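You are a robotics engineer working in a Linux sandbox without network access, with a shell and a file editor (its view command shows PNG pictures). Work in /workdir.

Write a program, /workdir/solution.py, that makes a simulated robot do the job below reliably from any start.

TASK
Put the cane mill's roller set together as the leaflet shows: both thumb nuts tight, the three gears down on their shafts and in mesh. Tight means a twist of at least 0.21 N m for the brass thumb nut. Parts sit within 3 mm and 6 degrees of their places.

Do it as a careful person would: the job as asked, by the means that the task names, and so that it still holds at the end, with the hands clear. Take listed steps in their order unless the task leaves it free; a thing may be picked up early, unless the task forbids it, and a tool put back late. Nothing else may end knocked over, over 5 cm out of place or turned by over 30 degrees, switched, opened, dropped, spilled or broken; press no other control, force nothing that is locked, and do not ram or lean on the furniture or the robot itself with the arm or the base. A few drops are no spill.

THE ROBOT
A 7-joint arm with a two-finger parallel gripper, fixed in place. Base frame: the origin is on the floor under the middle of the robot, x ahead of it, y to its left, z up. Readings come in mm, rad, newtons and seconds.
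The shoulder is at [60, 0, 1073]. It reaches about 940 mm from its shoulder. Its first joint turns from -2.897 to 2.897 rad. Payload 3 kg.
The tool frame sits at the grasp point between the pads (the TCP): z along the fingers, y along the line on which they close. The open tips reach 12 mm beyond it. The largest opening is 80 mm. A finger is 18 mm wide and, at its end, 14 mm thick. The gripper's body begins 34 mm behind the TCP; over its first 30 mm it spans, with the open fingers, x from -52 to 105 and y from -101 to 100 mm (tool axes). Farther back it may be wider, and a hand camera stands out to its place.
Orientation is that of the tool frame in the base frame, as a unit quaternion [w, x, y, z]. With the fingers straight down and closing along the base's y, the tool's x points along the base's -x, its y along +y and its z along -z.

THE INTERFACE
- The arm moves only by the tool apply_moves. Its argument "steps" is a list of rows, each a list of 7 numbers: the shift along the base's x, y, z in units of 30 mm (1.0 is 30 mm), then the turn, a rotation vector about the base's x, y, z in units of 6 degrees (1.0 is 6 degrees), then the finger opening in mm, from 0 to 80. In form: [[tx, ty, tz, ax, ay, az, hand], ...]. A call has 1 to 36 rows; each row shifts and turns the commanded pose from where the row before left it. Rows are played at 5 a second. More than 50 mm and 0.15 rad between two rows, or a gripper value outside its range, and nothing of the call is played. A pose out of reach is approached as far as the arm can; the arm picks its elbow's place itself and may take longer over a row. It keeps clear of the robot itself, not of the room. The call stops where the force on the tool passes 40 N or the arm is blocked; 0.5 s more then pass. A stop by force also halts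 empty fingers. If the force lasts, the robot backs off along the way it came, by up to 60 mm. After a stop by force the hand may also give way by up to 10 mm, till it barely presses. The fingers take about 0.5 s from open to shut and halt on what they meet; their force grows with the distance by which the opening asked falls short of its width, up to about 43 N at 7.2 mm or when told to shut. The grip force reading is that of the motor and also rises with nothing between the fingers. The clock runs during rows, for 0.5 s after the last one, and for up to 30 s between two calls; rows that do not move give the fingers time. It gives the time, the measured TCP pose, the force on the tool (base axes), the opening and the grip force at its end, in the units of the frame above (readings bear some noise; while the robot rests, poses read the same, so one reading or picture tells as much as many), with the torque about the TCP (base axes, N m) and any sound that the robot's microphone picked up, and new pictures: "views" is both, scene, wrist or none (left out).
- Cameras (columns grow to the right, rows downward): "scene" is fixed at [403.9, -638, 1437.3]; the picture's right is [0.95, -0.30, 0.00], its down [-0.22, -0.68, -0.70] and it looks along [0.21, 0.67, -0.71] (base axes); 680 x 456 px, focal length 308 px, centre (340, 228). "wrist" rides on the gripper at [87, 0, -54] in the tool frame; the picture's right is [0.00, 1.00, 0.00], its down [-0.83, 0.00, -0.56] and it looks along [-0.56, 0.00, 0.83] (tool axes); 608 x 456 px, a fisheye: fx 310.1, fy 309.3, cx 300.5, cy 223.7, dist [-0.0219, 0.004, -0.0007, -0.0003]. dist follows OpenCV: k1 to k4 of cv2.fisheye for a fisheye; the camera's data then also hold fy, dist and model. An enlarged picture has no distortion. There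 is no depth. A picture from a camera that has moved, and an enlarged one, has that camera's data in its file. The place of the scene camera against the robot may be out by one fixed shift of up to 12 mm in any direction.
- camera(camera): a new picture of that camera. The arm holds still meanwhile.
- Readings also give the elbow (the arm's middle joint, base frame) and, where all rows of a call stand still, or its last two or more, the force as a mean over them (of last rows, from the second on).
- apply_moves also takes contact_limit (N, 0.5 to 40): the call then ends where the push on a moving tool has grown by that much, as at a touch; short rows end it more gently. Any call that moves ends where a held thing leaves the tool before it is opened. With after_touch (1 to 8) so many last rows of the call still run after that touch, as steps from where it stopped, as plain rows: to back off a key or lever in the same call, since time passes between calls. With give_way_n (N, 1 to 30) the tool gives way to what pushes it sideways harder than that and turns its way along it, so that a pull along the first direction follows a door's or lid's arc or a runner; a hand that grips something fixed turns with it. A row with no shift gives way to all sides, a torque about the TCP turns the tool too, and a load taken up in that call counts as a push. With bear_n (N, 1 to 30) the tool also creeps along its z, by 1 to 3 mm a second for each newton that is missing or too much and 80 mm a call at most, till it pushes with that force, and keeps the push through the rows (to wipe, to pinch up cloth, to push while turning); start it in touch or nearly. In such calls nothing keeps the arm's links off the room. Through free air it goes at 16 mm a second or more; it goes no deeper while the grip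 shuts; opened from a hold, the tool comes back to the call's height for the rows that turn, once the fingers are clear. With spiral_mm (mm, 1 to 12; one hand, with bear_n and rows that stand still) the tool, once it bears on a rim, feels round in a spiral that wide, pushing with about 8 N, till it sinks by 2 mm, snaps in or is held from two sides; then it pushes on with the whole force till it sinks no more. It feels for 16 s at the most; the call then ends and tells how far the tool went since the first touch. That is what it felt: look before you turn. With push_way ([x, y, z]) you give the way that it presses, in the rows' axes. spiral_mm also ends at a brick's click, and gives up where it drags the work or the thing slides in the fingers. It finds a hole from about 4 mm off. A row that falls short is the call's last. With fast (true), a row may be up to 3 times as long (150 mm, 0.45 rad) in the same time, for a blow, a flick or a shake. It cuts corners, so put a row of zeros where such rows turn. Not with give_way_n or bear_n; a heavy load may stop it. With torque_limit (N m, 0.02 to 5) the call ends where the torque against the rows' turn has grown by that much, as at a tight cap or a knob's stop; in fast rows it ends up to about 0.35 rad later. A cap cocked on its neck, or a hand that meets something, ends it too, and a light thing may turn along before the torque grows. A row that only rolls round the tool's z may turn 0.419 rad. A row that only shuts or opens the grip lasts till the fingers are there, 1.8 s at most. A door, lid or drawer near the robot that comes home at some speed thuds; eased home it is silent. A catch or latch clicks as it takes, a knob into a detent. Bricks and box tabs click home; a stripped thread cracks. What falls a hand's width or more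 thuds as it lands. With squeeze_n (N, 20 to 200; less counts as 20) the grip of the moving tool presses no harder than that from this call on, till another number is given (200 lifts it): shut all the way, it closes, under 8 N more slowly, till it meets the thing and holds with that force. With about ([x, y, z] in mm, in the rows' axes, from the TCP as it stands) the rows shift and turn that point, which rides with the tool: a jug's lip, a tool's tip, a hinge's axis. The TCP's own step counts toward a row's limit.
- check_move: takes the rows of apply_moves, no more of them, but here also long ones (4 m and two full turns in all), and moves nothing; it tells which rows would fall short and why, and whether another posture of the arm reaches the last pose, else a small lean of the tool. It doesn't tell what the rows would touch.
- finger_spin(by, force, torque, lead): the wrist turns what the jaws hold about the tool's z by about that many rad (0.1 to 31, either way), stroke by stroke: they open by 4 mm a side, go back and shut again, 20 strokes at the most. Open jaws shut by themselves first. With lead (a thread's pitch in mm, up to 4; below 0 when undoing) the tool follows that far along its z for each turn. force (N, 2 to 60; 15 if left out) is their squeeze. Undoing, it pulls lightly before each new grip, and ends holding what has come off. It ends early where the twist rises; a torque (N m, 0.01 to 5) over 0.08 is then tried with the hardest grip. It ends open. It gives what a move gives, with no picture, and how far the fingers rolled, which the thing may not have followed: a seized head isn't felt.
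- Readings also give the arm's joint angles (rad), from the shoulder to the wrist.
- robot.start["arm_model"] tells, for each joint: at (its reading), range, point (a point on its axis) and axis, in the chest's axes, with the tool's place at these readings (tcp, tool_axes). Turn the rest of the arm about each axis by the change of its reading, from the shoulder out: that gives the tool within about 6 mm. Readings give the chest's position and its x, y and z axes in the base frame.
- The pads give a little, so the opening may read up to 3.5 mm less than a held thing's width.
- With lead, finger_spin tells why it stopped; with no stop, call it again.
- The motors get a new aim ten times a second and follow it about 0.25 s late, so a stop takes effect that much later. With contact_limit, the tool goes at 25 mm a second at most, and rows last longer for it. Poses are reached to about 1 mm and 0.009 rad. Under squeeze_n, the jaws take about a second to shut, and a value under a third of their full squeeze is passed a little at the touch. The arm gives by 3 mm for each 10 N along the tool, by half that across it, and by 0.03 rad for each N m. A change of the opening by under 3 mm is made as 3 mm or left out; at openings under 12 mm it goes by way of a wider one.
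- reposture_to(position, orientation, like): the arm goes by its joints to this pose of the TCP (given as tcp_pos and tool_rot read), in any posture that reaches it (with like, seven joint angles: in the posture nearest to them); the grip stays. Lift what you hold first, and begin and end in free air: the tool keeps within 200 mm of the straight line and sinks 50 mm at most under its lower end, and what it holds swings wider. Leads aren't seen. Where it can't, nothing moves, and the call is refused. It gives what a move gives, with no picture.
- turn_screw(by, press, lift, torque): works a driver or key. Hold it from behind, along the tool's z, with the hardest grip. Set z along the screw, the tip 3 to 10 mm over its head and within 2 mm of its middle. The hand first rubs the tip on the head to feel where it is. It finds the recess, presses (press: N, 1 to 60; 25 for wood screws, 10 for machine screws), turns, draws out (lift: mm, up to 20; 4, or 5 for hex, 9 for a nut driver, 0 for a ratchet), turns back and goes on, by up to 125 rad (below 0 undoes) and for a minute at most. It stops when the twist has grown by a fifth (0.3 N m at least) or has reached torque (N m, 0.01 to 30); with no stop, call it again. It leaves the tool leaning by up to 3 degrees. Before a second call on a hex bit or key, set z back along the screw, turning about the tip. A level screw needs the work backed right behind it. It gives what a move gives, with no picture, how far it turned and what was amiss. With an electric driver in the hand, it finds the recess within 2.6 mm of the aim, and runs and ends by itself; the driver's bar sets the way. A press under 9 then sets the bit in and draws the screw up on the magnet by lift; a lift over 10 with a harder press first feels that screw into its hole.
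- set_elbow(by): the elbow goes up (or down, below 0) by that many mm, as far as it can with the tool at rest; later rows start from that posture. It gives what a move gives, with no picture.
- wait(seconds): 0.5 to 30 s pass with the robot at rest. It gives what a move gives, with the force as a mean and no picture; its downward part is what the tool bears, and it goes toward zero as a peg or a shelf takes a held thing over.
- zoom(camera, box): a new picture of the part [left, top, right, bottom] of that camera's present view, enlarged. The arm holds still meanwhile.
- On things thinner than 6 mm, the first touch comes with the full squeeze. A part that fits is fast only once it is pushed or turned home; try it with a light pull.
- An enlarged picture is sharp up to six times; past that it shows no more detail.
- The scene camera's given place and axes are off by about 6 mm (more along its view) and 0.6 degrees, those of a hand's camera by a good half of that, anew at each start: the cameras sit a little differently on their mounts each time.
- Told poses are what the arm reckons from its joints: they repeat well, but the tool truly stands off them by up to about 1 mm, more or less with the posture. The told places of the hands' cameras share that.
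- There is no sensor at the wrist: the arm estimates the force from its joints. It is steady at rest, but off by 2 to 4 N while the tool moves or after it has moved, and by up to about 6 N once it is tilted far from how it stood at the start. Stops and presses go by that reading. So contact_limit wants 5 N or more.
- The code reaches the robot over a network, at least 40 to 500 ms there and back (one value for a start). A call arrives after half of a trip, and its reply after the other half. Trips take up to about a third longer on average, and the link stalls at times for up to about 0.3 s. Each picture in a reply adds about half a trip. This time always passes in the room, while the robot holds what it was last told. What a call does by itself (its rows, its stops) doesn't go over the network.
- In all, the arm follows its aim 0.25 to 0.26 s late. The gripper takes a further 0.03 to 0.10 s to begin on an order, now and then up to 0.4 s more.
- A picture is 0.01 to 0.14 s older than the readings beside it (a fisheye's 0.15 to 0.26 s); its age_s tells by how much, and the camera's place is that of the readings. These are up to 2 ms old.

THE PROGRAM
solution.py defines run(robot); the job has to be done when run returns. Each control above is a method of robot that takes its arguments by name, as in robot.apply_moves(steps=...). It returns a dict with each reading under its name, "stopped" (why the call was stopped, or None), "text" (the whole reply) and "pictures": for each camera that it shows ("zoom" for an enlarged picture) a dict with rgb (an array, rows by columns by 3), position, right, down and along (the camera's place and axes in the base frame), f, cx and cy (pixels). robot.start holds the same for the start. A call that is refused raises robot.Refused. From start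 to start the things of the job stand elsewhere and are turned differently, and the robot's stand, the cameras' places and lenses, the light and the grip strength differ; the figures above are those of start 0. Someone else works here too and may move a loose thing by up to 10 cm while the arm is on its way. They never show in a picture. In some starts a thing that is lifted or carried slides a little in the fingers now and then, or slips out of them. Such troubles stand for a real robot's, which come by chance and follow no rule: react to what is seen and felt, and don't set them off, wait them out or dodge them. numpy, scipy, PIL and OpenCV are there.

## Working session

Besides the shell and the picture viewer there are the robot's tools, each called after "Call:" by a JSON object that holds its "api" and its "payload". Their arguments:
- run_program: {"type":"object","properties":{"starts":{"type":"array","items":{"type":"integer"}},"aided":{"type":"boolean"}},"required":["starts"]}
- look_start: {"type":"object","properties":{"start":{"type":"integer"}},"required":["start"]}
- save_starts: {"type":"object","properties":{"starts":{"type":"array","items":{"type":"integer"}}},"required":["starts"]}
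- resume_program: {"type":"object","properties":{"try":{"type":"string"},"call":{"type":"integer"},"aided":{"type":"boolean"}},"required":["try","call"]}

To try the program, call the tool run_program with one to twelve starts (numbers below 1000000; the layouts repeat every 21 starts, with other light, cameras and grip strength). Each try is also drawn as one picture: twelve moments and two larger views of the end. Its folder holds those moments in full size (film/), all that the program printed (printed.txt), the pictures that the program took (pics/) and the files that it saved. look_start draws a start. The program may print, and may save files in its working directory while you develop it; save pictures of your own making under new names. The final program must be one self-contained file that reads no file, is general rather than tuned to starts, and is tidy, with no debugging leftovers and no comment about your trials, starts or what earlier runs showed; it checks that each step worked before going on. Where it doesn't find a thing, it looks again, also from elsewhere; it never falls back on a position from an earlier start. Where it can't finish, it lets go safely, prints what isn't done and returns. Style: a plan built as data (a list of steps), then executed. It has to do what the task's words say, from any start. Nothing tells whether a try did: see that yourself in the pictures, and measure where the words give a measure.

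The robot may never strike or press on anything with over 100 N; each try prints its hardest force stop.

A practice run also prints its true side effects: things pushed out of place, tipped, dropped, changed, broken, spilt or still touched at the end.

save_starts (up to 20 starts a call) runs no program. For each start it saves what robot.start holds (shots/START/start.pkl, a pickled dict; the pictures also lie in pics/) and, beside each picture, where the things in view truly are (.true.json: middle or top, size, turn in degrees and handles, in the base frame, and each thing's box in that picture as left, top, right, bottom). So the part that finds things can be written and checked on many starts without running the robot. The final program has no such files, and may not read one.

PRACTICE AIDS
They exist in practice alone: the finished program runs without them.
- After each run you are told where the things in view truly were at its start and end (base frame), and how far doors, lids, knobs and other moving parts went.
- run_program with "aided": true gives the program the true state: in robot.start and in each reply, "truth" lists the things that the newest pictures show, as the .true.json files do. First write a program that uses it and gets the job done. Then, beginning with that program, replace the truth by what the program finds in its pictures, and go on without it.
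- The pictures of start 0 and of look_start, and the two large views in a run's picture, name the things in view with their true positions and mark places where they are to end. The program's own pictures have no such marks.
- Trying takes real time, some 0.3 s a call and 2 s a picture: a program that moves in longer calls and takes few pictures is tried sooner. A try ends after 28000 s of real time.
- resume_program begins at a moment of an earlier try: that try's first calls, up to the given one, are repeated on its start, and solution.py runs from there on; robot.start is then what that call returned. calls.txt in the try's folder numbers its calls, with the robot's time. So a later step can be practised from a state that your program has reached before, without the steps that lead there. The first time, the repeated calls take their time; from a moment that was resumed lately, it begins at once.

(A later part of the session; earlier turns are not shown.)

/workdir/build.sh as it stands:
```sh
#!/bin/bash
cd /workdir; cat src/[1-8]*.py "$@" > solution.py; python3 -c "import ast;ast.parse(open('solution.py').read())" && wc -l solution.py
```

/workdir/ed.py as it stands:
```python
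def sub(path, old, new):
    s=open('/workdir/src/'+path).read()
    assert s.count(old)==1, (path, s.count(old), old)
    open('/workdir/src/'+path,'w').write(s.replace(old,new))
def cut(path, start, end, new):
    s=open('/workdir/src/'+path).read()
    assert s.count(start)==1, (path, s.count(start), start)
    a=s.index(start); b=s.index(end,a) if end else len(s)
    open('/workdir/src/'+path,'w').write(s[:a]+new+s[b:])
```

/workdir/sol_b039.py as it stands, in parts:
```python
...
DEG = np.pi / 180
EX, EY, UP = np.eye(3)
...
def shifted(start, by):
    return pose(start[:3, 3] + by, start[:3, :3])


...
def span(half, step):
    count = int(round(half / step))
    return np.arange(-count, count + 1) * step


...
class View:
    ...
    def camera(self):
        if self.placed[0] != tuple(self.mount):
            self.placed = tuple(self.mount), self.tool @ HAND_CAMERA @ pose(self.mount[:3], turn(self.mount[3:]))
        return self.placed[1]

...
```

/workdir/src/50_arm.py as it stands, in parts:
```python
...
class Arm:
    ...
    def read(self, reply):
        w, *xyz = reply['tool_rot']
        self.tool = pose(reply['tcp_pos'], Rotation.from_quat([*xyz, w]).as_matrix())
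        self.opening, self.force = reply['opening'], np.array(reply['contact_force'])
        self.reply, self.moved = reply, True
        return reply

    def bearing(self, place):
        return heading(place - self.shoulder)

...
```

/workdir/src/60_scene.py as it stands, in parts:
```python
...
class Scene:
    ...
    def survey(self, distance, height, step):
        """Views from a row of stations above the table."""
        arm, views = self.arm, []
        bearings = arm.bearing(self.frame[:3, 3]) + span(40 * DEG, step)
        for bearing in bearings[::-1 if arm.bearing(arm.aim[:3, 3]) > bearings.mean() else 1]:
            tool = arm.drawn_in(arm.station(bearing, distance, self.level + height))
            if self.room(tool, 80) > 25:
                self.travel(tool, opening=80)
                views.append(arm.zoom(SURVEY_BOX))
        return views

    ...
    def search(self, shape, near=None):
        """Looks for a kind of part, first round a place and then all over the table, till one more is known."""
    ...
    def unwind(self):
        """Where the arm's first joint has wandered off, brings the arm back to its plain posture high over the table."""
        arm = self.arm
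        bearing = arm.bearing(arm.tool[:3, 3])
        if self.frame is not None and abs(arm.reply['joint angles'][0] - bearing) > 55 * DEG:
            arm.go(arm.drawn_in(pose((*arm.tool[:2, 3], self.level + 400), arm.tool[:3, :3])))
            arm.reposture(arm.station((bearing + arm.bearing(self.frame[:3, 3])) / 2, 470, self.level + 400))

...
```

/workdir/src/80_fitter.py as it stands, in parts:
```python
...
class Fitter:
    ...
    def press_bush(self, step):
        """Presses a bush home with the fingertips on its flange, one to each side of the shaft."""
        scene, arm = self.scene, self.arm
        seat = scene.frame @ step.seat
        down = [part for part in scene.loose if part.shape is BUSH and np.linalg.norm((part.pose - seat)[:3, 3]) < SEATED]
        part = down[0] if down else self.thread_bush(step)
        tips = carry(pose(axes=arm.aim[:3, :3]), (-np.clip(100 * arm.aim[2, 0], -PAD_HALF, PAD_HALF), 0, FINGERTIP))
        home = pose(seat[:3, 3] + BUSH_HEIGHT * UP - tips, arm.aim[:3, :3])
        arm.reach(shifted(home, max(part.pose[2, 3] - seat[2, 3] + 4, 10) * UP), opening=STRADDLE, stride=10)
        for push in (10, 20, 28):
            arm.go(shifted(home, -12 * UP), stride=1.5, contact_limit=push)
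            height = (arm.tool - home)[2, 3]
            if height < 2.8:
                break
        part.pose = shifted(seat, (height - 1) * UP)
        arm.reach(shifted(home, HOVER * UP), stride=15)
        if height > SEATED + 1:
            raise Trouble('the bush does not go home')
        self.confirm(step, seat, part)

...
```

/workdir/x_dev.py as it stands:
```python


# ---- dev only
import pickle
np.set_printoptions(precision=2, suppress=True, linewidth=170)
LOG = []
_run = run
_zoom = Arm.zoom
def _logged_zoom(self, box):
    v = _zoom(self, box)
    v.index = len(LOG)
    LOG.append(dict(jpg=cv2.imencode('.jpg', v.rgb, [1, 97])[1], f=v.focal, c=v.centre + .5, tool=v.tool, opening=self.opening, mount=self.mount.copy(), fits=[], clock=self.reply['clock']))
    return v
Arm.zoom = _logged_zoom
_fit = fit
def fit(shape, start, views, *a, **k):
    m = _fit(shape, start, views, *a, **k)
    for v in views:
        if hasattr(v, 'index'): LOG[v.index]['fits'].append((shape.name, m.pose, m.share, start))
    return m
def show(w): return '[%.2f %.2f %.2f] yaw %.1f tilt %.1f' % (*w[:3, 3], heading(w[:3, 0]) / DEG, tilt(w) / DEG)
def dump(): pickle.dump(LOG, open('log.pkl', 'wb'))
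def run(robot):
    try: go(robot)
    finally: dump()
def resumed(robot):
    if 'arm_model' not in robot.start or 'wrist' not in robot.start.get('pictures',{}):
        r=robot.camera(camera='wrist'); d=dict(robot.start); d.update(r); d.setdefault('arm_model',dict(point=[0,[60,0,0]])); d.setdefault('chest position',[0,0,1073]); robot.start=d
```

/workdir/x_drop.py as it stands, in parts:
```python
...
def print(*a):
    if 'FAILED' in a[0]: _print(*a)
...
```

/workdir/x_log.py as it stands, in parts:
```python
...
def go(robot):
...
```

```bash
cd /workdir && sed -n '186,206p' runs/041_start313/log.txt | cut -c1-260; echo; sed -n '172,190p' runs/041_start314/log.txt | cut -c1-260; echo;  sed -n '214,226p;276,325p' runs/041_start310/log.txt | cut -c1-200
```

```text
t624 v79 sight bush [661.71 -138.92 743.97] yaw 0.0 tilt 0.0 m0.49,0.73
t624 v79 approach lean0 tw13 d540 lasting True op46
t626 v79 play {'contact_limit': 10} [ 661.4 -139.4  761.3] F[-0.8  0.4  2.2] op45.5 g0  
t628 v79 play {'squeeze_n': 200} [ 661.1 -139.2  760.8] F[-1.4  0.6  2.1] op31.1 g27  
t630 v80 measure [-0.58 -0.09 16.26] slant 0.1 moved 0.58 m0.81,0.82
t637 v81 follow_frame [722.11 96.17 739.94] yaw -102.2 tilt 0.0 sh0.90
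t637 v82 remeasure [35.17 -15.47 22.29] yaw 90.2 tilt 0.0 sh0.94
t637 v83 measure [-0.57 -0.16 16.34] slant 0.1 moved 0.11 m0.80,0.81
t642 v84 measure [-0.57 -0.17 16.42] slant 0.1 moved 0.07 m0.81,0.82
t645 v84 play {'contact_limit': 6.5} [699.3  64.2 883.4] F[-0.7  1.1  0.9] op31.1 g27  
t645 v84 lower to 12.5: [ 0.07 -0.37 12.85]
t647 v84 play {'contact_limit': 6.5} [699.2  64.2 874.7] F[-0.7  0.   1.3] op31.1 g27  
t647 v84 lower to 4.0: [-0.03 -0.37  4.15]
t649 v84 play {'contact_limit': 6.5} [698.8  63.6 866.4] F[-0.1  1.3  0.6] op31.1 g27  
t649 v84 lower to -4.5: [ 0.26 -0.27 -4.15]
t654 v84 play {'contact_limit': 10} [698.8  64.6 875.2] F[-0.4 -0.5  2. ] op19.9 g0  stopped in row 8: the force on the tool passed its limit at 40 N (the readings are from af
t657 v85 confirm [-0.18  0.04  0.18] tilt 0.0 m0.87
t657 v85 carry_out ===== bush of the first small roller done; call 407 cpu 57 rss 330 dq -11
t664 v86 sight bush [667.32 -313.12 743.95] yaw -0.1 tilt 0.0 m0.49,0.87
t667 v87 sight bush [667.32 -313.14 743.97] yaw -0.2 tilt 0.0 m0.51,0.75
t667 v87 approach lean0 tw17 d604 lasting True op46

t593 v79 approach lean0 tw20 d553 lasting True op46
t595 v79 play {'contact_limit': 10} [652.7 215.8 760.5] F[-0.2 -0.9  1.4] op46.4 g0  
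t596 v79 play {'squeeze_n': 200} [652.6 215.7 760.6] F[-0.4 -0.8  1.2] op31.4 g23  
t598 v80 measure [-0.03 -0.15 15.93] slant -0.3 moved 0.87 m0.85,0.86
t605 v81 follow_frame [518.15 495.87 739.80] yaw -43.3 tilt 0.0 sh0.81
t605 v82 remeasure [36.49 -15.96 22.22] yaw 9.6 tilt 0.0 sh0.96
t605 v83 measure [-0.03 -0.17 15.98] slant -0.3 moved 0.05 m0.86,0.86
t609 v84 measure [-0.03 -0.19 15.96] slant -0.3 moved 0.02 m0.88,0.87
t612 v84 play {'contact_limit': 6.5} [533.6 459.7 881.7] F[-1.6  1.   1.6] op31.4 g23  
t612 v84 lower to 12.5: [-0.1   0.21 11.74]
t614 v84 play {'contact_limit': 6.5} [533.9 459.7 874. ] F[-1.5 -1.1  1.3] op31.4 g23  
t614 v84 lower to 4.0: [0.23 0.22 4.04]
t616 v84 play {'contact_limit': 6.5} [533.3 460.  866.6] F[ 0.5 -0.2  3.4] op31.4 g23  
t616 v84 lower to -4.5: [ 0.    0.24 -3.36]
t621 v84 play {'contact_limit': 10} [532.4 459.2 875.3] F[-1.9  0.1  1.7] op20.5 g0  stopped in row 8: the force on the tool passed its limit at 40 N (the readings are from af
t623 v85 confirm [-0.09  0.15  0.41] tilt 0.0 m0.87
t623 v85 carry_out ===== bush of the first small roller done; call 397 cpu 66 rss 346 dq -14
t629 v86 sight bush [704.04 147.99 743.80] yaw 0.0 tilt 0.0 m0.59,0.87
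t631 v87 sight bush [704.00 147.98 743.81] yaw 0.2 tilt 0.0 m0.64,0.73

t710 v91 carry_out ===== bush of the first small roller done; call 422 cpu 87 rss 334 dq 33
t716 v92 sight bush [399.41 -508.28 744.07] yaw 0.2 tilt 0.0 m0.52,0.44
t733 v96 search bush missing 0 ['[345.54 -570.44 743.32] yaw 0.0 tilt 0.0']
t733 v96 sight TROUBLE the bush was not where it had been m0.85,0.55
t738 v96 play {'contact_limit': 20} [ 378.9 -509.7 1022.6] F[ 0.2  1.7 -1.1] op80.1 g0  
t738 v96 recover 
t742 v97 sight bush [345.72 -570.14 744.07] yaw 0.2 tilt 0.0 m0.57,0.40
t745 v98 sight bush [345.68 -570.20 744.09] yaw -0.1 tilt 0.0 m0.54,0.74
t745 v98 approach lean0 tw23 d560 lasting True op46
t747 v98 play {'contact_limit': 10} [ 345.  -570.1  761.6] F[-0.3  0.8  0. ] op45.9 g0  
t749 v98 play {'squeeze_n': 200} [ 345.  -570.1  761.7] F[-0.3  0.5 -0.3] op30.5 g25  
t752 v99 measure [-0.68 -0.11 17.43] slant -0.3 moved 0.21 m0.80,0.79
t758 v100 follow_frame [616.18 -410.94 740.06] yaw -166.3 tilt 0.0 sh0.91
t898 v122 sight small gear [209.06 -573.41 744.06] yaw 45.7 tilt 0.0 m0.84,0.56
t902 v123 sight small gear [209.08 -573.40 744.05] yaw -44.3 tilt 0.0 m0.83,0.83
t902 v123 approach lean0 tw-49 d514 lasting True op38
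t904 v123 play {'contact_limit': 10} [ 208.9 -573.6  769.9] F[-0.4  0.7 -0.2] op38.4 g0  
t905 v123 play {'squeeze_n': 200} [ 208.9 -573.6  770. ] F[-0.5  0.7 -0.2] op24.1 g25  
t908 v124 measure [ 0.2   0.   26.18] slant -0.1 moved 0.24 m0.83,0.83
t911 v124 play {} [ 372.2 -540.6  830.8] F[-0.8  1.1  0.2] op0.0 g18  stopped in row 8: the held thing left the tool; the commanded pose is now the measured one
t911 v124 follow_frame TROUBLE the arm was stopped: stopped in row 8: the held thing left the tool; the commanded pose is now the measured one m
t917 v124 play {'contact_limit': 20} [ 372.1 -540.3  875.5] F[-0.2  0.4 -0.6] op31.9 g0  
t929 v127 search small gear missing 0 ['[347.88 -547.59 743.47] yaw -10.6 tilt 0.0']
t929 v127 recover 
t941 v128 sight small gear [347.92 -547.78 744.06] yaw -10.7 tilt 0.0 m0.81,0.82
t946 v129 sight small gear [347.89 -547.81 744.05] yaw -10.6 tilt 0.0 m0.81,0.81
t946 v129 approach lean0 tw22 d540 lasting True op38
t949 v129 play {'contact_limit': 10} [ 347.2 -547.8  769. ] F[-1.3  1.8 -0.9] op37.8 g0  
t950 v129 play {'squeeze_n': 200} [ 347.5 -547.7  769.2] F[ 0.3  0.7 -0.3] op24.4 g25  
t951 v129 play {} [ 347.7 -548.5  799.7] F[ 0.1  1.4 -1.1] op0.0 g20  stopped in row 3: the held thing left the tool; the commanded pose is now the measured one
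t957 v129 play {'contact_limit': 20} [ 347.6 -548.3  844.1] F[-1.5  0.6 -1.2] op31.9 g0  
t969 v132 search small gear missing 0 ['[347.27 -549.74 743.53] yaw -4.4 tilt 0.0']
t969 v132 recover 
t982 v133 sight small gear [347.17 -550.08 744.06] yaw -4.4 tilt 0.0 m0.83,0.83
t985 v134 sight small gear [347.24 -550.05 744.06] yaw -4.4 tilt 0.0 m0.82,0.83
t985 v134 approach lean0 tw18 d541 lasting True op38
t987 v134 play {'contact_limit': 10} [ 346.8 -550.2  769.3] F[-1.3  1.5 -0.4] op38.1 g0  
t989 v134 play {'squeeze_n': 200} [ 347.2 -550.2  769.5] F[-1.9  0.7 -0.1] op24.6 g25  
t991 v135 measure [ 0.09  0.   25.13] slant 0.0 moved 0.31 m0.81,0.82
t998 v136 follow_frame [616.80 -411.86 740.06] yaw -166.2 tilt 0.0 sh0.77
t998 v137 remeasure [-36.90 -17.34 22.34] yaw 128.4 tilt 0.0 sh0.98
t998 v138 remeasure [-0.09 18.31 123.47] yaw -126.2 tilt 0.0 sh0.94
t998 v139 measure [ 0.09 -0.   25.1 ] slant 0.1 moved 0.03 m0.76,0.75
t1004 v140 measure [ 0.09  0.01 25.11] slant 0.1 moved 0.02 m0.75,0.76
t1005 v140 play {'contact_limit': 6.5} [ 648.6 -386.9  908.4] F[-0.6  1.3 -1.8] op24.6 g25  
t1005 v140 lower to 20.0: [-0.05 -0.65 19.93]
t1007 v140 play {'contact_limit': 6.5} [ 648.8 -386.8  897.8] F[-0.2  1.7 -2.1] op24.6 g26  
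t1007 v140 lower to 9.5: [ 0.15 -0.55  9.33]
t1010 v140 play {'contact_limit': 6.5} [ 649.  -386.6  889.4] F[-0.6  2.   0.2] op24.6 g26  TOUCH
t1010 v140 lower to -3.5: [ 0.35 -0.35  0.93]
t1011 v140 play {'contact_limit': 8} [ 648.9 -386.5  889.3] F[-0.2  0.9  0. ] op24.6 g25  TOUCH
t1011 v140 lower to -9.0: [ 0.41 -0.28  0.83]
t1015 v141 confirm [ 0.13 -0.49  0.95] tilt 0.0 m0.80
t1015 v141 carry_out ===== second small gear done; call 601 cpu 156 rss 334 dq 22
```

```bash
cd /workdir && for d in runs/03[4579]_start* runs/041_start*; do python3 - "$d" <<'E'
import sys,re
d=sys.argv[1]
try: L=open(d+'/log.txt').read().split('\n')
except: sys.exit()
for i,l in enumerate(L):
    if ' play ' in l and 'left the tool' in l:
        s=next(x for x in L[:i][::-1] if ' sight ' in x); a=next(x for x in L[:i][::-1] if ' approach ' in x)
        n=next((x for x in L[i:] if ' search ' in x),''); h=[x for x in L[i:i+4] if 'heard' in x]
        print(d[5:],re.sub(r' yaw.*','',s.split(' sight ')[1]),a.split()[3],re.search(r'\[.*?\]',l)[0],'->',n.split(' search ')[-1][:110],'THUD' if h else '')
E
done
```

```text
034_start45 small roller [171.34 667.97 743.53] lean0 [ 303.9  641.4 1000. ] -> small roller missing 0 ['[158.44 820.80 778.82] yaw -85.1 tilt 105.1', '[289.01 612.93 781.30] yaw 150.8 tilt  
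035_start66 large roller [240.70 485.02 766.50] lean3 [306.  414.1 823.7] -> large roller missing 0 ['[232.95 468.28 767.37] yaw -79.3 tilt 90.7'] 
035_start66 large roller [233.22 469.82 766.68] lean1 [ 430.   473.  1006.2] -> large roller missing 1 [] THUD
035_start78 small gear [676.66 106.53 744.08] lean0 [676.3 106.9 800.3] -> small gear missing 0 ['[546.39 219.43 743.42] yaw 19.1 tilt 0.0', '[676.36 107.04 742.91] yaw -7.5 tilt 0.0'] 
035_start82 small roller [578.97 415.09 744.68] lean0 [ 588.6  403.  1001.7] -> small roller missing 0 ['[730.23 513.46 744.97] yaw -35.2 tilt 0.0', '[649.46 515.96 762.89] yaw -116.9 tilt 8 
037_start68 thumb nut [815.09 434.41 743.89] lean35 [780.3 381.  808.7] -> thumb nut missing 0 ['[792.46 396.93 742.95] yaw 0.0 tilt 0.0'] 
039_start112 bearing plate [296.23 -671.37 755.82] lean0 [ 382.9 -638.7  890.3] -> bearing plate missing 0 ['[357.04 -656.86 754.76] yaw 116.3 tilt 3.2'] 
039_start120 small roller [328.16 762.40 764.72] lean22 [320.3 785.6 800.3] -> small roller missing 0 ['[338.41 763.50 766.44] yaw 10.6 tilt 91.9'] 
039_start120 small roller [319.92 347.91 760.78] lean4 [368.6 431.4 877.1] -> small roller missing 0 ['[347.73 389.06 759.37] yaw -23.8 tilt 89.5'] 
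039_start120 small gear [675.68 105.86 743.44] lean0 [675.4 106.1 799.2] -> small gear missing 0 ['[545.94 216.79 743.37] yaw 19.3 tilt 0.0', '[674.95 106.66 742.61] yaw -7.7 tilt 0.0'] 
041_start310 small gear [209.08 -573.40 744.05] lean0 [ 372.2 -540.6  830.8] -> small gear missing 0 ['[347.88 -547.59 743.47] yaw -10.6 tilt 0.0'] 
041_start310 small gear [347.89 -547.81 744.05] lean0 [ 347.7 -548.5  799.7] -> small gear missing 0 ['[347.27 -549.74 743.53] yaw -4.4 tilt 0.0'] 
041_start311 small roller [784.50 477.81 743.97] lean25 [763.6 364.3 888.7] -> small roller missing 1 ['[675.86 517.10 758.58] yaw -171.8 tilt 90.0'] THUD
```

View /workdir/runs/041_start311/film.png

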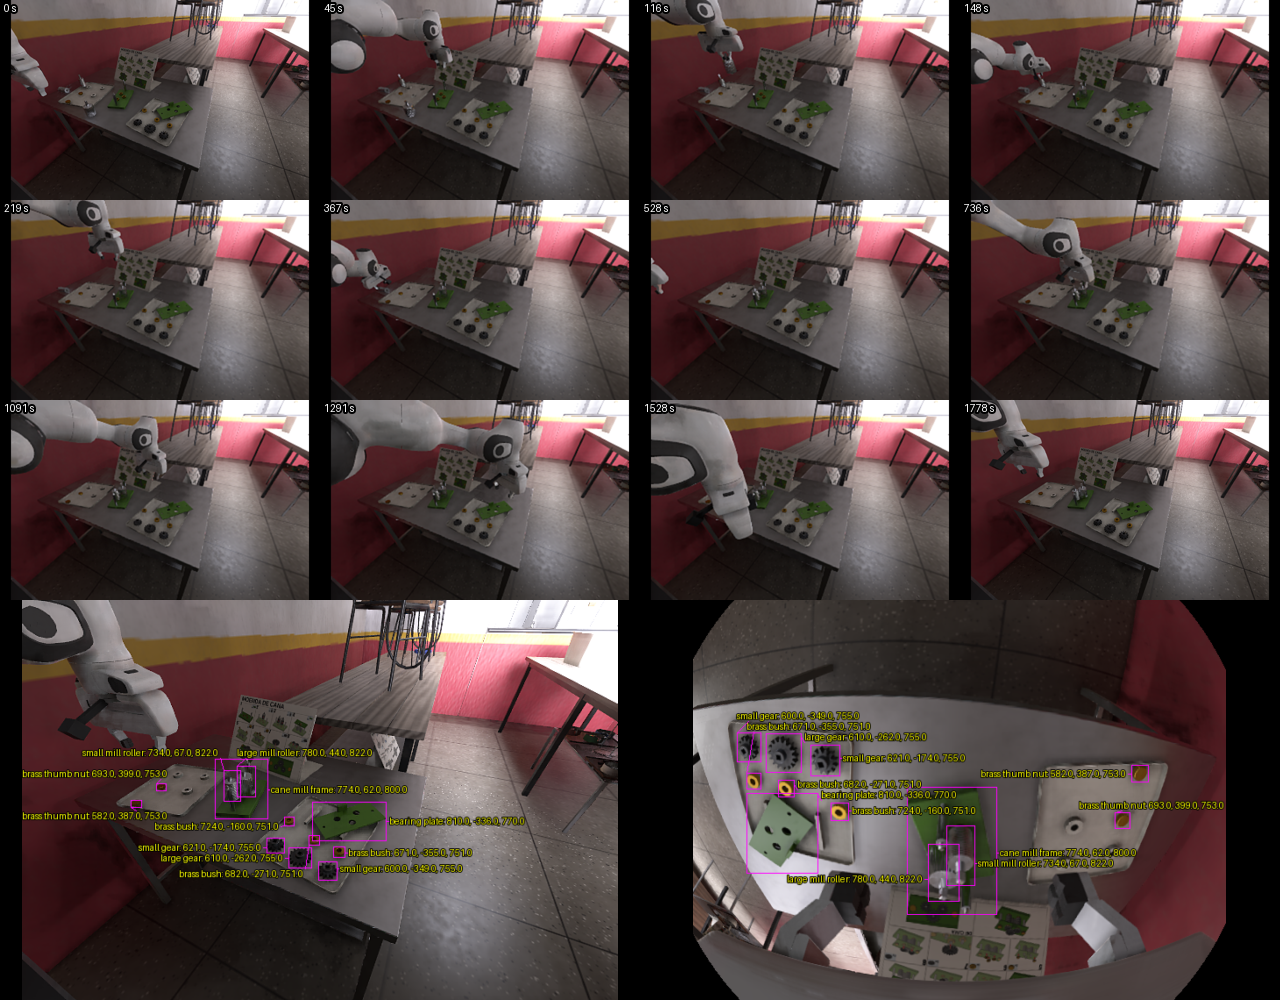

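```bash
cd /workdir && sed -n '84,96p' runs/041_start311/calls.txt | cut -c1-400; cp solution.py sol_dev41.py; cat > solution.py <<'E'
def run(robot):
    def things(r):
        t = r.get('truth') or []
        if isinstance(t, dict): t = t.get('things') or [x for v in t.values() for x in (v.get('things', []) if isinstance(v, dict) else v if isinstance(v, list) else [])]
        return [x for x in t if isinstance(x, dict)]
    print(robot.start['clock'], robot.start['tcp_pos'])
    for k in range(6):
        r = robot.camera(camera='scene')
        print(r['clock'], r.get('heard'), [(t.get('centre'), t.get('tilt')) for t in things(r) if 'small mill' in t['name']])
E
```

```text
84 145.5 s apply_moves
85 146.3 s apply_moves
86 147.5 s wait
87 147.7 s zoom
88 149.6 s apply_moves
89 151.1 s apply_moves
90 152.5 s apply_moves
91 153.7 s wait
92 154.0 s zoom
93 156.8 s apply_moves
94 158.4 s wait
95 159.5 s apply_moves
96 162.0 s apply_moves
```

Call:
{"api": "resume_program", "payload": {"try": "041_start311", "call": 93, "aided": true}}

```text
start 311: the program crashed; ended at 157 s after 1 calls; force stops 0; side effects: cm roller2 on the floor; picture: runs/042_start311/film.png
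truly, at the start (base frame, mm): cane mill frame middle [774.0, 62.0, 800.0], turned -162.0 degrees; large mill roller middle [559.0, 129.0, 799.0], turned 77.0 degrees; brass bush middle [724.0, -160.0, 751.0], turned 158.0 degrees; large gear middle [610.0, -262.0, 755.0], turned -97.0 degrees; small mill roller middle [667.0, 576.0, 761.0], turned 8.0 degrees; brass bush middle [682.0, -271.0, 751.0], turned -7.0 degrees; small gear middle [621.0, -174.0, 755.0], turned -80.0 degrees; small mill roller middle [784.0, 477.0, 803.0], turned -110.0 degrees; brass bush middle [671.0, -355.0, 751.0], turned -7.0 degrees; small gear middle [600.0, -349.0, 755.0], turned -63.0 degrees; bearing plate middle [810.0, -336.0, 770.0], turned 138.0 degrees; brass thumb nut middle [582.0, 387.0, 753.0], turned -93.0 degrees; brass thumb nut middle [693.0, 399.0, 753.0], turned 104.0 degrees; roller tray middle [727.0, 351.0, 748.0], turned -80.0 degrees
truly, at the end (base frame, mm): cane mill frame middle [774.0, 62.0, 800.0], turned -162.0 degrees; large mill roller middle [780.0, 44.0, 822.0], turned 68.0 degrees; brass bush middle [724.0, -160.0, 751.0], turned 158.0 degrees; large gear middle [610.0, -262.0, 755.0], turned -97.0 degrees; small mill roller middle [667.0, 576.0, 761.0], turned 8.0 degrees; brass bush middle [682.0, -271.0, 751.0], turned -7.0 degrees; small gear middle [621.0, -174.0, 755.0], turned -80.0 degrees; small mill roller middle [834.0, 601.0, 761.0], turned -129.0 degrees; brass bush middle [671.0, -355.0, 751.0], turned -7.0 degrees; small gear middle [600.0, -349.0, 755.0], turned -63.0 degrees; bearing plate middle [810.0, -336.0, 770.0], turned 138.0 degrees; brass thumb nut middle [582.0, 387.0, 753.0], turned -93.0 degrees; brass thumb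 nut middle [693.0, 399.0, 753.0], turned 104.0 degrees; roller tray middle [727.0, 351.0, 748.0], turned -80.0 degrees; leaflet middle [1071.0, 120.0, 873.0], turned -98.0 degrees
156.8 [763.7, 364.3, 888.4]
Traceback (most recent call last):
  File "solution.py", line 9, in run
    print(r['clock'], r.get('heard'), [(t.get('centre'), t.get('tilt')) for t in things(r) if 'small mill' in t['name']])
          ~^^^^^^^^^
KeyError: 'clock'
```

```bash
cd /workdir && export OMP_NUM_THREADS=1 OPENBLAS_NUM_THREADS=1 && python - <<'E'
from ed import *
sub('60_scene.py','''        arm, views = self.arm, []
        bearings = arm.bearing(self.frame[:3, 3]) + span(40 * DEG, step)
''','''        self.unwind()
        arm, views = self.arm, []
        bearings = arm.bearing(self.frame[:3, 3]) + span(40 * DEG, step)
''')
sub('80_fitter.py','''arm.go(shifted(home, -12 * UP), stride=1.5, contact_limit=push)''','''arm.go(shifted(home, -12 * UP), stride=0.9, contact_limit=push)''')
E
./build.sh x_dev.py x_log.py
```

```text
2094 solution.py
```

Call:
{"api": "run_program", "payload": {"starts": [336,337,339,340,345,349,350,351,353,356]}}

```text
start 336: the program ran to its end; ended at 1596 s after 1095 calls; force stops 0; side effects: none; picture: runs/043_start336/film.png
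truly, at the start (base frame, mm): cane mill frame middle [690.0, -3.0, 800.0], turned -175.0 degrees; large mill roller middle [611.0, 259.0, 803.0], turned -151.0 degrees; brass bush middle [629.0, -222.0, 751.0], turned 4.0 degrees; large gear middle [563.0, -312.0, 755.0], turned -86.0 degrees; small mill roller middle [821.0, 493.0, 766.0], turned 170.0 degrees; brass bush middle [635.0, -307.0, 751.0], turned 4.0 degrees; small gear middle [557.0, -225.0, 755.0], turned -69.0 degrees; small mill roller middle [694.0, 434.0, 803.0], turned -177.0 degrees; brass bush middle [642.0, -391.0, 751.0], turned 4.0 degrees; small gear middle [570.0, -400.0, 755.0], turned -52.0 degrees; bearing plate middle [721.0, -305.0, 771.0], turned 105.0 degrees; brass thumb nut middle [742.0, 324.0, 753.0], turned 76.0 degrees; brass thumb nut middle [697.0, 376.0, 753.0], turned -29.0 degrees; gear tray middle [665.0, -304.0, 748.0], turned -86.0 degrees
truly, at the end (base frame, mm): cane mill frame middle [689.0, -4.0, 800.0], turned -176.0 degrees; large mill roller middle [690.0, -23.0, 822.0], turned -176.0 degrees; large gear middle [690.0, -24.0, 875.0], turned -86.0 degrees; small mill roller middle [723.0, 16.0, 822.0], turned 126.0 degrees; small gear middle [651.0, 10.0, 875.0], turned -26.0 degrees; small mill roller middle [652.0, 10.0, 822.0], turned 154.0 degrees; brass bush middle [723.0, 15.0, 856.0], turned 19.0 degrees; small gear middle [723.0, 16.0, 875.0], turned -55.0 degrees; bearing plate middle [688.0, -1.0, 863.0], turned -175.0 degrees; brass thumb nut middle [778.0, 4.0, 863.0], turned 161.0 degrees; brass thumb nut middle [599.0, -10.0, 863.0], turned 70.0 degrees
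second small roller: the small roller was not where it had been
second small roller: no small roller was found
second small roller: no small roller was found
first thumb nut: the thread did not take the nut
large gear: the arm was stopped: stopped in row 3: the held thing left the tool; the commanded pose is now the measured one
first small gear: the small gear was not where it had been
The roller set is assembled.

start 337: the program ran to its end; ended at 897 s after 542 calls; force stops 0; side effects: none; picture: runs/043_start337/film.png
truly, at the start (base frame, mm): cane mill frame middle [664.0, -57.0, 800.0], turned -27.0 degrees; large mill roller middle [701.0, 64.0, 767.0], turned -159.0 degrees; brass bush middle [636.0, -266.0, 751.0], turned 2.0 degrees; large gear middle [567.0, -354.0, 755.0], turned -88.0 degrees; small mill roller middle [699.0, 389.0, 803.0], turned 89.0 degrees; brass bush middle [639.0, -351.0, 751.0], turned 2.0 degrees; small gear middle [564.0, -266.0, 755.0], turned -71.0 degrees; small mill roller middle [717.0, 150.0, 803.0], turned -173.0 degrees; brass bush middle [642.0, -436.0, 751.0], turned 2.0 degrees; small gear middle [570.0, -442.0, 755.0], turned -54.0 degrees; bearing plate middle [747.0, -442.0, 770.0], turned -141.0 degrees; brass thumb nut middle [589.0, 360.0, 753.0], turned -174.0 degrees; brass thumb nut middle [696.0, 263.0, 753.0], turned -131.0 degrees; gear tray middle [669.0, -351.0, 748.0], turned -88.0 degrees
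truly, at the end (base frame, mm): cane mill frame middle [663.0, -57.0, 800.0], turned -27.0 degrees; large mill roller middle [672.0, -40.0, 822.0], turned 23.0 degrees; large gear middle [672.0, -41.0, 875.0], turned -66.0 degrees; small mill roller middle [623.0, -56.0, 822.0], turned 48.0 degrees; brass bush middle [623.0, -56.0, 856.0], turned -14.0 degrees; small gear middle [623.0, -56.0, 875.0], turned 55.0 degrees; small mill roller middle [687.0, -89.0, 822.0], turned 142.0 degrees; small gear middle [687.0, -89.0, 875.0], turned -33.0 degrees; bearing plate middle [662.0, -60.0, 863.0], turned -28.0 degrees; brass thumb nut middle [743.0, -100.0, 863.0], turned -113.0 degrees; brass thumb nut middle [583.0, -17.0, 863.0], turned -23.0 degrees
first small gear: the small gear was not where it had been
The roller set is assembled.

start 339: the program ran to its end; ended at 961 s after 621 calls; force stops 0; side effects: none; picture: runs/043_start339/film.png
truly, at the start (base frame, mm): cane mill frame middle [493.0, 527.0, 800.0], turned 127.0 degrees; large mill roller middle [282.0, 440.0, 767.0], turned 43.0 degrees; brass bush middle [615.0, 375.0, 751.0], turned -166.0 degrees; large gear middle [563.0, 164.0, 755.0], turned -47.0 degrees; small mill roller middle [120.0, 864.0, 766.0], turned -142.0 degrees; brass bush middle [616.0, 213.0, 751.0], turned 43.0 degrees; small gear middle [503.0, 228.0, 755.0], turned -30.0 degrees; small mill roller middle [170.0, 668.0, 803.0], turned 60.0 degrees; brass bush middle [674.0, 151.0, 751.0], turned 43.0 degrees; small gear middle [607.0, 93.0, 755.0], turned -132.0 degrees; bearing plate middle [723.0, 266.0, 771.0], turned -114.0 degrees; brass thumb nut middle [272.0, 602.0, 753.0],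 turned -110.0 degrees; brass thumb nut middle [-4.0, 720.0, 749.0], turned 170.0 degrees; roller tray middle [187.0, 682.0, 748.0], turned -45.0 degrees
truly, at the end (base frame, mm): cane mill frame middle [493.0, 526.0, 800.0], turned 126.0 degrees; large mill roller middle [477.0, 515.0, 822.0], turned -55.0 degrees; brass bush middle [527.0, 507.0, 856.0], turned -170.0 degrees; large gear middle [477.0, 515.0, 875.0], turned 32.0 degrees; small mill roller middle [527.0, 506.0, 822.0], turned -138.0 degrees; small gear middle [527.0, 506.0, 875.0], turned -48.0 degrees; small mill roller middle [485.0, 564.0, 822.0], turned 36.0 degrees; small gear middle [485.0, 565.0, 875.0], turned -142.0 degrees; bearing plate middle [495.0, 528.0, 863.0], turned 126.0 degrees; brass thumb nut middle [546.0, 453.0, 863.0], turned -22.0 degrees; brass thumb nut middle [441.0, 599.0, 863.0], turned -111.0 degrees
second thumb nut: the thumb nut was not where it had been
The roller set is assembled.

start 340: the program ran to its end; ended at 988 s after 609 calls; force stops 0; side effects: none; picture: runs/043_start340/film.png
truly, at the start (base frame, mm): cane mill frame middle [769.0, 150.0, 800.0], turned 69.0 degrees; large mill roller middle [560.0, 102.0, 799.0], turned 92.0 degrees; brass bush middle [630.0, -68.0, 751.0], turned 0.0 degrees; large gear middle [558.0, -153.0, 755.0], turned -90.0 degrees; small mill roller middle [768.0, 543.0, 803.0], turned -41.0 degrees; brass bush middle [635.0, -186.0, 751.0], turned 82.0 degrees; small gear middle [558.0, -65.0, 755.0], turned -73.0 degrees; small mill roller middle [573.0, 656.0, 761.0], turned 4.0 degrees; brass bush middle [630.0, -238.0, 751.0], turned 0.0 degrees; small gear middle [558.0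, -241.0, 755.0], turned -56.0 degrees; bearing plate middle [779.0, -168.0, 770.0], turned -160.0 degrees; brass thumb nut middle [512.0, 529.0, 753.0], turned -2.0 degrees; brass thumb nut middle [717.0, 357.0, 753.0], turned -29.0 degrees
truly, at the end (base frame, mm): cane mill frame middle [769.0, 149.0, 800.0], turned 69.0 degrees; large mill roller middle [752.0, 156.0, 822.0], turned 98.0 degrees; large gear middle [751.0, 156.0, 875.0], turned -81.0 degrees; small mill roller middle [797.0, 177.0, 822.0], turned 25.0 degrees; brass bush middle [798.0, 177.0, 856.0], turned 121.0 degrees; small gear middle [771.0, 110.0, 875.0], turned -31.0 degrees; small mill roller middle [771.0, 110.0, 822.0], turned -38.0 degrees; brass bush middle [772.0, 109.0, 856.0], turned 55.0 degrees; small gear middle [797.0, 177.0, 875.0], turned 29.0 degrees; bearing plate middle [772.0, 147.0, 863.0], turned 69.0 degrees; brass thumb nut middle [738.0, 65.0, 863.0], turned 140.0 degrees; brass thumb nut middle [802.0, 233.0, 863.0], turned 91.0 degrees; gear tray middle [660.0, -153.0, 748.0], turned -90.0 degrees
second small gear: the small gear was not where it had been
The roller set is assembled.

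start 345: the program ran to its end; ended at 1928 s after 1443 calls; force stops 0; side effects: none; picture: runs/043_start345/film.png
truly, at the start (base frame, mm): cane mill frame middle [380.0, 515.0, 800.0], turned 57.0 degrees; large mill roller middle [154.0, 635.0, 803.0], turned 48.0 degrees; brass bush middle [467.0, 369.0, 751.0], turned 41.0 degrees; large gear middle [468.0, 257.0, 755.0], turned -49.0 degrees; small mill roller middle [327.0, 749.0, 766.0], turned -115.0 degrees; brass bush middle [523.0, 304.0, 751.0], turned 41.0 degrees; small gear middle [411.0, 324.0, 755.0], turned -32.0 degrees; small mill roller middle [203.0, 845.0, 803.0], turned 42.0 degrees; brass bush middle [592.0, 222.0, 751.0], turned -64.0 degrees; small gear middle [523.0, 165.0, 755.0], turned 162.0 degrees; bearing plate middle [637.0, 381.0, 770.0], turned 66.0 degrees; brass thumb nut middle [14.0, 812.0, 753.0], turned -178.0 degrees; brass thumb nut middle [216.0, 712.0, 753.0], turned 37.0 degrees; gear tray middle [546.0, 324.0, 748.0], turned -49.0 degrees
truly, at the end (base frame, mm): cane mill frame middle [381.0, 514.0, 800.0], turned 57.0 degrees; large mill roller middle [365.0, 523.0, 822.0], turned 27.0 degrees; brass bush middle [376.0, 474.0, 856.0], turned -2.0 degrees; large gear middle [438.0, 354.0, 766.0], turned -58.0 degrees; small mill roller middle [375.0, 474.0, 822.0], turned 132.0 degrees; brass bush middle [366.0, 524.0, 856.0], turned 67.0 degrees; small gear middle [411.0, 324.0, 755.0], turned -32.0 degrees; small mill roller middle [415.0, 534.0, 822.0], turned 67.0 degrees; brass bush middle [415.0, 534.0, 856.0], turned -127.0 degrees; small gear middle [523.0, 165.0, 755.0], turned 162.0 degrees; bearing plate middle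 [384.0, 512.0, 863.0], turned 57.0 degrees; brass thumb nut middle [332.0, 438.0, 863.0], turned -99.0 degrees; brass thumb nut middle [431.0, 589.0, 863.0], turned 99.0 degrees; gear tray middle [546.0, 324.0, 748.0], turned -49.0 degrees
large gear: the arm was stopped: stopped in row 10: the held thing left the tool; the commanded pose is now the measured one
large gear: the large gear was not where it had been
large gear: the large gear was not where it had been
large gear: no large gear was found
large gear: no large gear was found
large gear: no large gear was found
large gear: no large gear was found
large gear: no large gear was found
Stopped: large gear did not work out
Not done: large gear, first small gear, second small gear

start 349: the program ran to its end; ended at 881 s after 542 calls; force stops 0; side effects: none; picture: runs/043_start349/film.png
truly, at the start (base frame, mm): cane mill frame middle [532.0, 467.0, 800.0], turned 74.0 degrees; large mill roller middle [290.0, 468.0, 803.0], turned 161.0 degrees; brass bush middle [651.0, 265.0, 751.0], turned 37.0 degrees; large gear middle [645.0, 153.0, 755.0], turned -53.0 degrees; small mill roller middle [320.0, 591.0, 778.0], turned 137.0 degrees; brass bush middle [703.0, 197.0, 751.0], turned 37.0 degrees; small gear middle [592.0, 223.0, 755.0], turned -36.0 degrees; small mill roller middle [248.0, 783.0, 803.0], turned 19.0 degrees; brass bush middle [754.0, 129.0, 751.0], turned 37.0 degrees; small gear middle [710.0, 85.0, 755.0], turned 106.0 degrees; bearing plate middle [813.0, 197.0, 771.0], turned -57.0 degrees; brass thumb nut middle [165.0, 749.0, 749.0], turned -74.0 degrees; brass thumb nut middle [322.0, 681.0, 753.0], turned 146.0 degrees; roller tray middle [294.0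, 647.0, 748.0], turned -45.0 degrees
truly, at the end (base frame, mm): cane mill frame middle [532.0, 465.0, 800.0], turned 73.0 degrees; large mill roller middle [513.0, 470.0, 822.0], turned 142.0 degrees; large gear middle [513.0, 470.0, 875.0], turned -38.0 degrees; brass bush middle [538.0, 425.0, 856.0], turned 61.0 degrees; small gear middle [559.0, 495.0, 875.0], turned 43.0 degrees; small mill roller middle [538.0, 425.0, 822.0], turned -15.0 degrees; small gear middle [538.0, 425.0, 875.0], turned 74.0 degrees; bearing plate middle [535.0, 463.0, 863.0], turned 74.0 degrees; brass thumb nut middle [559.0, 551.0, 863.0], turned -11.0 degrees; brass thumb nut middle [507.0, 378.0, 863.0], turned -117.0 degrees
The roller set is assembled.

start 350: the program ran to its end; ended at 1008 s after 550 calls; force stops 0; side effects: none; picture: runs/043_start350/film.png
truly, at the start (base frame, mm): cane mill frame middle [400.0, 554.0, 800.0], turned -152.0 degrees; large mill roller middle [237.0, 520.0, 767.0], turned 165.0 degrees; brass bush middle [642.0, 126.0, 747.0], turned 58.0 degrees; large gear middle [504.0, 221.0, 755.0], turned -45.0 degrees; small mill roller middle [78.0, 817.0, 803.0], turned 132.0 degrees; brass bush middle [555.0, 272.0, 751.0], turned 45.0 degrees; small gear middle [442.0, 283.0, 755.0], turned -28.0 degrees; small mill roller middle [209.0, 705.0, 803.0], turned -130.0 degrees; brass bush middle [589.0, 190.0, 751.0], turned -144.0 degrees; small gear middle [553.0, 140.0, 755.0], turned 33.0 degrees; bearing plate middle [697.0, 213.0, 769.0], turned 132.0 degrees; brass thumb nut middle [52.0, 767.0, 753.0], turned -138.0 degrees; brass thumb nut middle [192.0, 809.0, 753.0], turned -5.0 degrees; gear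 tray middle [576.0, 293.0, 748.0], turned -45.0 degrees
truly, at the end (base frame, mm): cane mill frame middle [399.0, 554.0, 800.0], turned -152.0 degrees; large mill roller middle [407.0, 538.0, 822.0], turned 179.0 degrees; brass bush middle [423.0, 587.0, 856.0], turned 117.0 degrees; large gear middle [408.0, 538.0, 875.0], turned -1.0 degrees; small mill roller middle [422.0, 586.0, 822.0], turned 98.0 degrees; brass bush middle [360.0, 552.0, 856.0], turned 22.0 degrees; small gear middle [423.0, 587.0, 875.0], turned 8.0 degrees; small gear middle [360.0, 552.0, 875.0], turned 157.0 degrees; bearing plate middle [397.0, 557.0, 863.0], turned -152.0 degrees; brass thumb nut middle [319.0, 513.0, 863.0], turned -44.0 degrees; brass thumb nut middle [478.0, 597.0, 863.0], turned 93.0 degrees; gear tray middle [576.0, 293.0, 748.0], turned -45.0 degrees
The roller set is assembled.

start 351: the program ran to its end; ended at 1913 s after 1374 calls; force stops 0; side effects: none; picture: runs/043_start351/film.png
truly, at the start (base frame, mm): cane mill frame middle [491.0, 499.0, 800.0], turned -61.0 degrees; large mill roller middle [351.0, 451.0, 767.0], turned 48.0 degrees; brass bush middle [602.0, 278.0, 751.0], turned 46.0 degrees; large gear middle [613.0, 167.0, 755.0], turned -44.0 degrees; small mill roller middle [212.0, 796.0, 765.0], turned 125.0 degrees; brass bush middle [656.0, 244.0, 751.0], turned -20.0 degrees; small gear middle [548.0, 218.0, 755.0], turned 109.0 degrees; small mill roller middle [305.0, 817.0, 765.0], turned 23.0 degrees; brass bush middle [725.0, 160.0, 751.0], turned 46.0 degrees; small gear middle [677.0, 106.0, 755.0], turned -10.0 degrees; bearing plate middle [786.0, 195.0, 770.0], turned -63.0 degrees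; brass thumb nut middle [148.0, 749.0, 753.0], turned -91.0 degrees; brass thumb nut middle [275.0, 715.0, 753.0], turned -168.0 degrees; roller tray middle [266.0, 697.0, 748.0], turned -44.0 degrees
truly, at the end (base frame, mm): cane mill frame middle [490.0, 499.0, 800.0], turned -61.0 degrees; large mill roller middle [507.0, 508.0, 822.0], turned -79.0 degrees; brass bush middle [507.0, 508.0, 856.0], turned 41.0 degrees; large gear middle [614.0, 167.0, 755.0], turned -44.0 degrees; small mill roller middle [493.0, 459.0, 822.0], turned 103.0 degrees; brass bush middle [459.0, 523.0, 861.0], turned -102.0 degrees; small gear middle [548.0, 218.0, 755.0], turned 109.0 degrees; small mill roller middle [459.0, 522.0, 822.0], turned 42.0 degrees; brass bush middle [493.0, 459.0, 856.0], turned 134.0 degrees; small gear middle [677.0, 106.0, 755.0], turned -10.0 degrees; bearing plate middle [488.0, 498.0, 863.0], turned -61.0 degrees; brass thumb nut middle [446.0, 577.0, 863.0], turned -29.0 degrees; brass thumb nut middle [533.0, 420.0, 863.0], turned -64.0 degrees
bush of the first small roller: the arm was stopped: stopped in row 6: the held thing left the tool; the commanded pose is now the measured one
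bush of the second small roller: the bush does not go home
bush of the second small roller: there is no way to take the bush
bush of the second small roller: no bush was found
bush of the second small roller: no bush was found
bush of the second small roller: no bush was found
bush of the second small roller: no bush was found
bush of the second small roller: no bush was found
bush of the second small roller: no bush was found
Stopped: bush of the second small roller did not work out
Not done: bush of the second small roller, large gear, first small gear, second small gear

start 353: the program ran to its end; ended at 940 s after 582 calls; force stops 0; side effects: none; picture: runs/043_start353/film.png
truly, at the start (base frame, mm): cane mill frame middle [774.0, 62.0, 800.0], turned -162.0 degrees; large mill roller middle [559.0, 129.0, 799.0], turned 77.0 degrees; brass bush middle [724.0, -160.0, 751.0], turned 158.0 degrees; large gear middle [610.0, -262.0, 755.0], turned -97.0 degrees; small mill roller middle [667.0, 576.0, 761.0], turned 8.0 degrees; brass bush middle [682.0, -271.0, 751.0], turned -7.0 degrees; small gear middle [621.0, -174.0, 755.0], turned -80.0 degrees; small mill roller middle [784.0, 477.0, 803.0], turned -110.0 degrees; brass bush middle [671.0, -355.0, 751.0], turned -7.0 degrees; small gear middle [600.0, -349.0, 755.0], turned -63.0 degrees; bearing plate middle [810.0, -336.0, 770.0], turned 138.0 degrees; brass thumb nut middle [582.0, 387.0, 753.0], turned -93.0 degrees; brass thumb nut middle [693.0, 399.0, 753.0], turned 104.0 degrees
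truly, at the end (base frame, mm): cane mill frame middle [774.0, 63.0, 800.0], turned -162.0 degrees; large mill roller middle [780.0, 45.0, 822.0], turned 67.0 degrees; brass bush middle [803.0, 90.0, 856.0], turned 95.0 degrees; large gear middle [781.0, 45.0, 875.0], turned -24.0 degrees; small mill roller middle [803.0, 90.0, 822.0], turned 13.0 degrees; brass bush middle [735.0, 68.0, 856.0], turned 5.0 degrees; small gear middle [803.0, 90.0, 875.0], turned 13.0 degrees; small mill roller middle [735.0, 68.0, 822.0], turned -132.0 degrees; small gear middle [735.0, 68.0, 875.0], turned 48.0 degrees; bearing plate middle [774.0, 66.0, 863.0], turned -162.0 degrees; brass thumb nut middle [859.0, 91.0, 863.0], turned 49.0 degrees; brass thumb nut middle [688.0, 36.0, 863.0], turned 150.0 degrees
bush of the large roller: the arm was stopped: stopped in row 4: the held thing left the tool; the commanded pose is now the measured one
The roller set is assembled.

start 356: the program ran to its end; ended at 737 s after 494 calls; force stops 1, the hardest at 40 N; side effects: none; picture: runs/043_start356/film.png
truly, at the start (base frame, mm): cane mill frame middle [520.0, 498.0, 800.0], turned -43.0 degrees; large mill roller middle [374.0, 301.0, 799.0], turned 95.0 degrees; brass bush middle [615.0, 267.0, 751.0], turned -100.0 degrees; large gear middle [595.0, 172.0, 755.0], turned -53.0 degrees; small mill roller middle [230.0, 664.0, 803.0], turned -45.0 degrees; brass bush middle [652.0, 216.0, 751.0], turned 37.0 degrees; small gear middle [541.0, 242.0, 755.0], turned -36.0 degrees; small mill roller middle [344.0, 604.0, 803.0], turned 167.0 degrees; brass bush middle [704.0, 148.0, 751.0], turned 37.0 degrees; small gear middle [648.0, 102.0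, 755.0], turned -19.0 degrees; bearing plate middle [790.0, 259.0, 771.0], turned -76.0 degrees; brass thumb nut middle [153.0, 686.0, 753.0], turned 3.0 degrees; brass thumb nut middle [180.0, 767.0, 753.0], turned -168.0 degrees; gear tray middle [676.0, 234.0, 748.0], turned -53.0 degrees
truly, at the end (base frame, mm): cane mill frame middle [520.0, 497.0, 800.0], turned -43.0 degrees; large mill roller middle [533.0, 510.0, 822.0], turned 107.0 degrees; brass bush middle [481.0, 509.0, 856.0], turned -93.0 degrees; large gear middle [533.0, 510.0, 875.0], turned 16.0 degrees; small mill roller middle [482.0, 508.0, 822.0], turned -87.0 degrees; small gear middle [482.0, 508.0, 875.0], turned -4.0 degrees; small mill roller middle [534.0, 459.0, 822.0], turned 146.0 degrees; brass bush middle [535.0, 459.0, 856.0], turned 45.0 degrees; small gear middle [534.0, 459.0, 875.0], turned -35.0 degrees; bearing plate middle [518.0, 494.0, 863.0], turned -43.0 degrees; brass thumb nut middle [454.0, 558.0, 863.0], turned 103.0 degrees; brass thumb nut middle [584.0, 434.0, 863.0], turned -101.0 degrees
The roller set is assembled.
```

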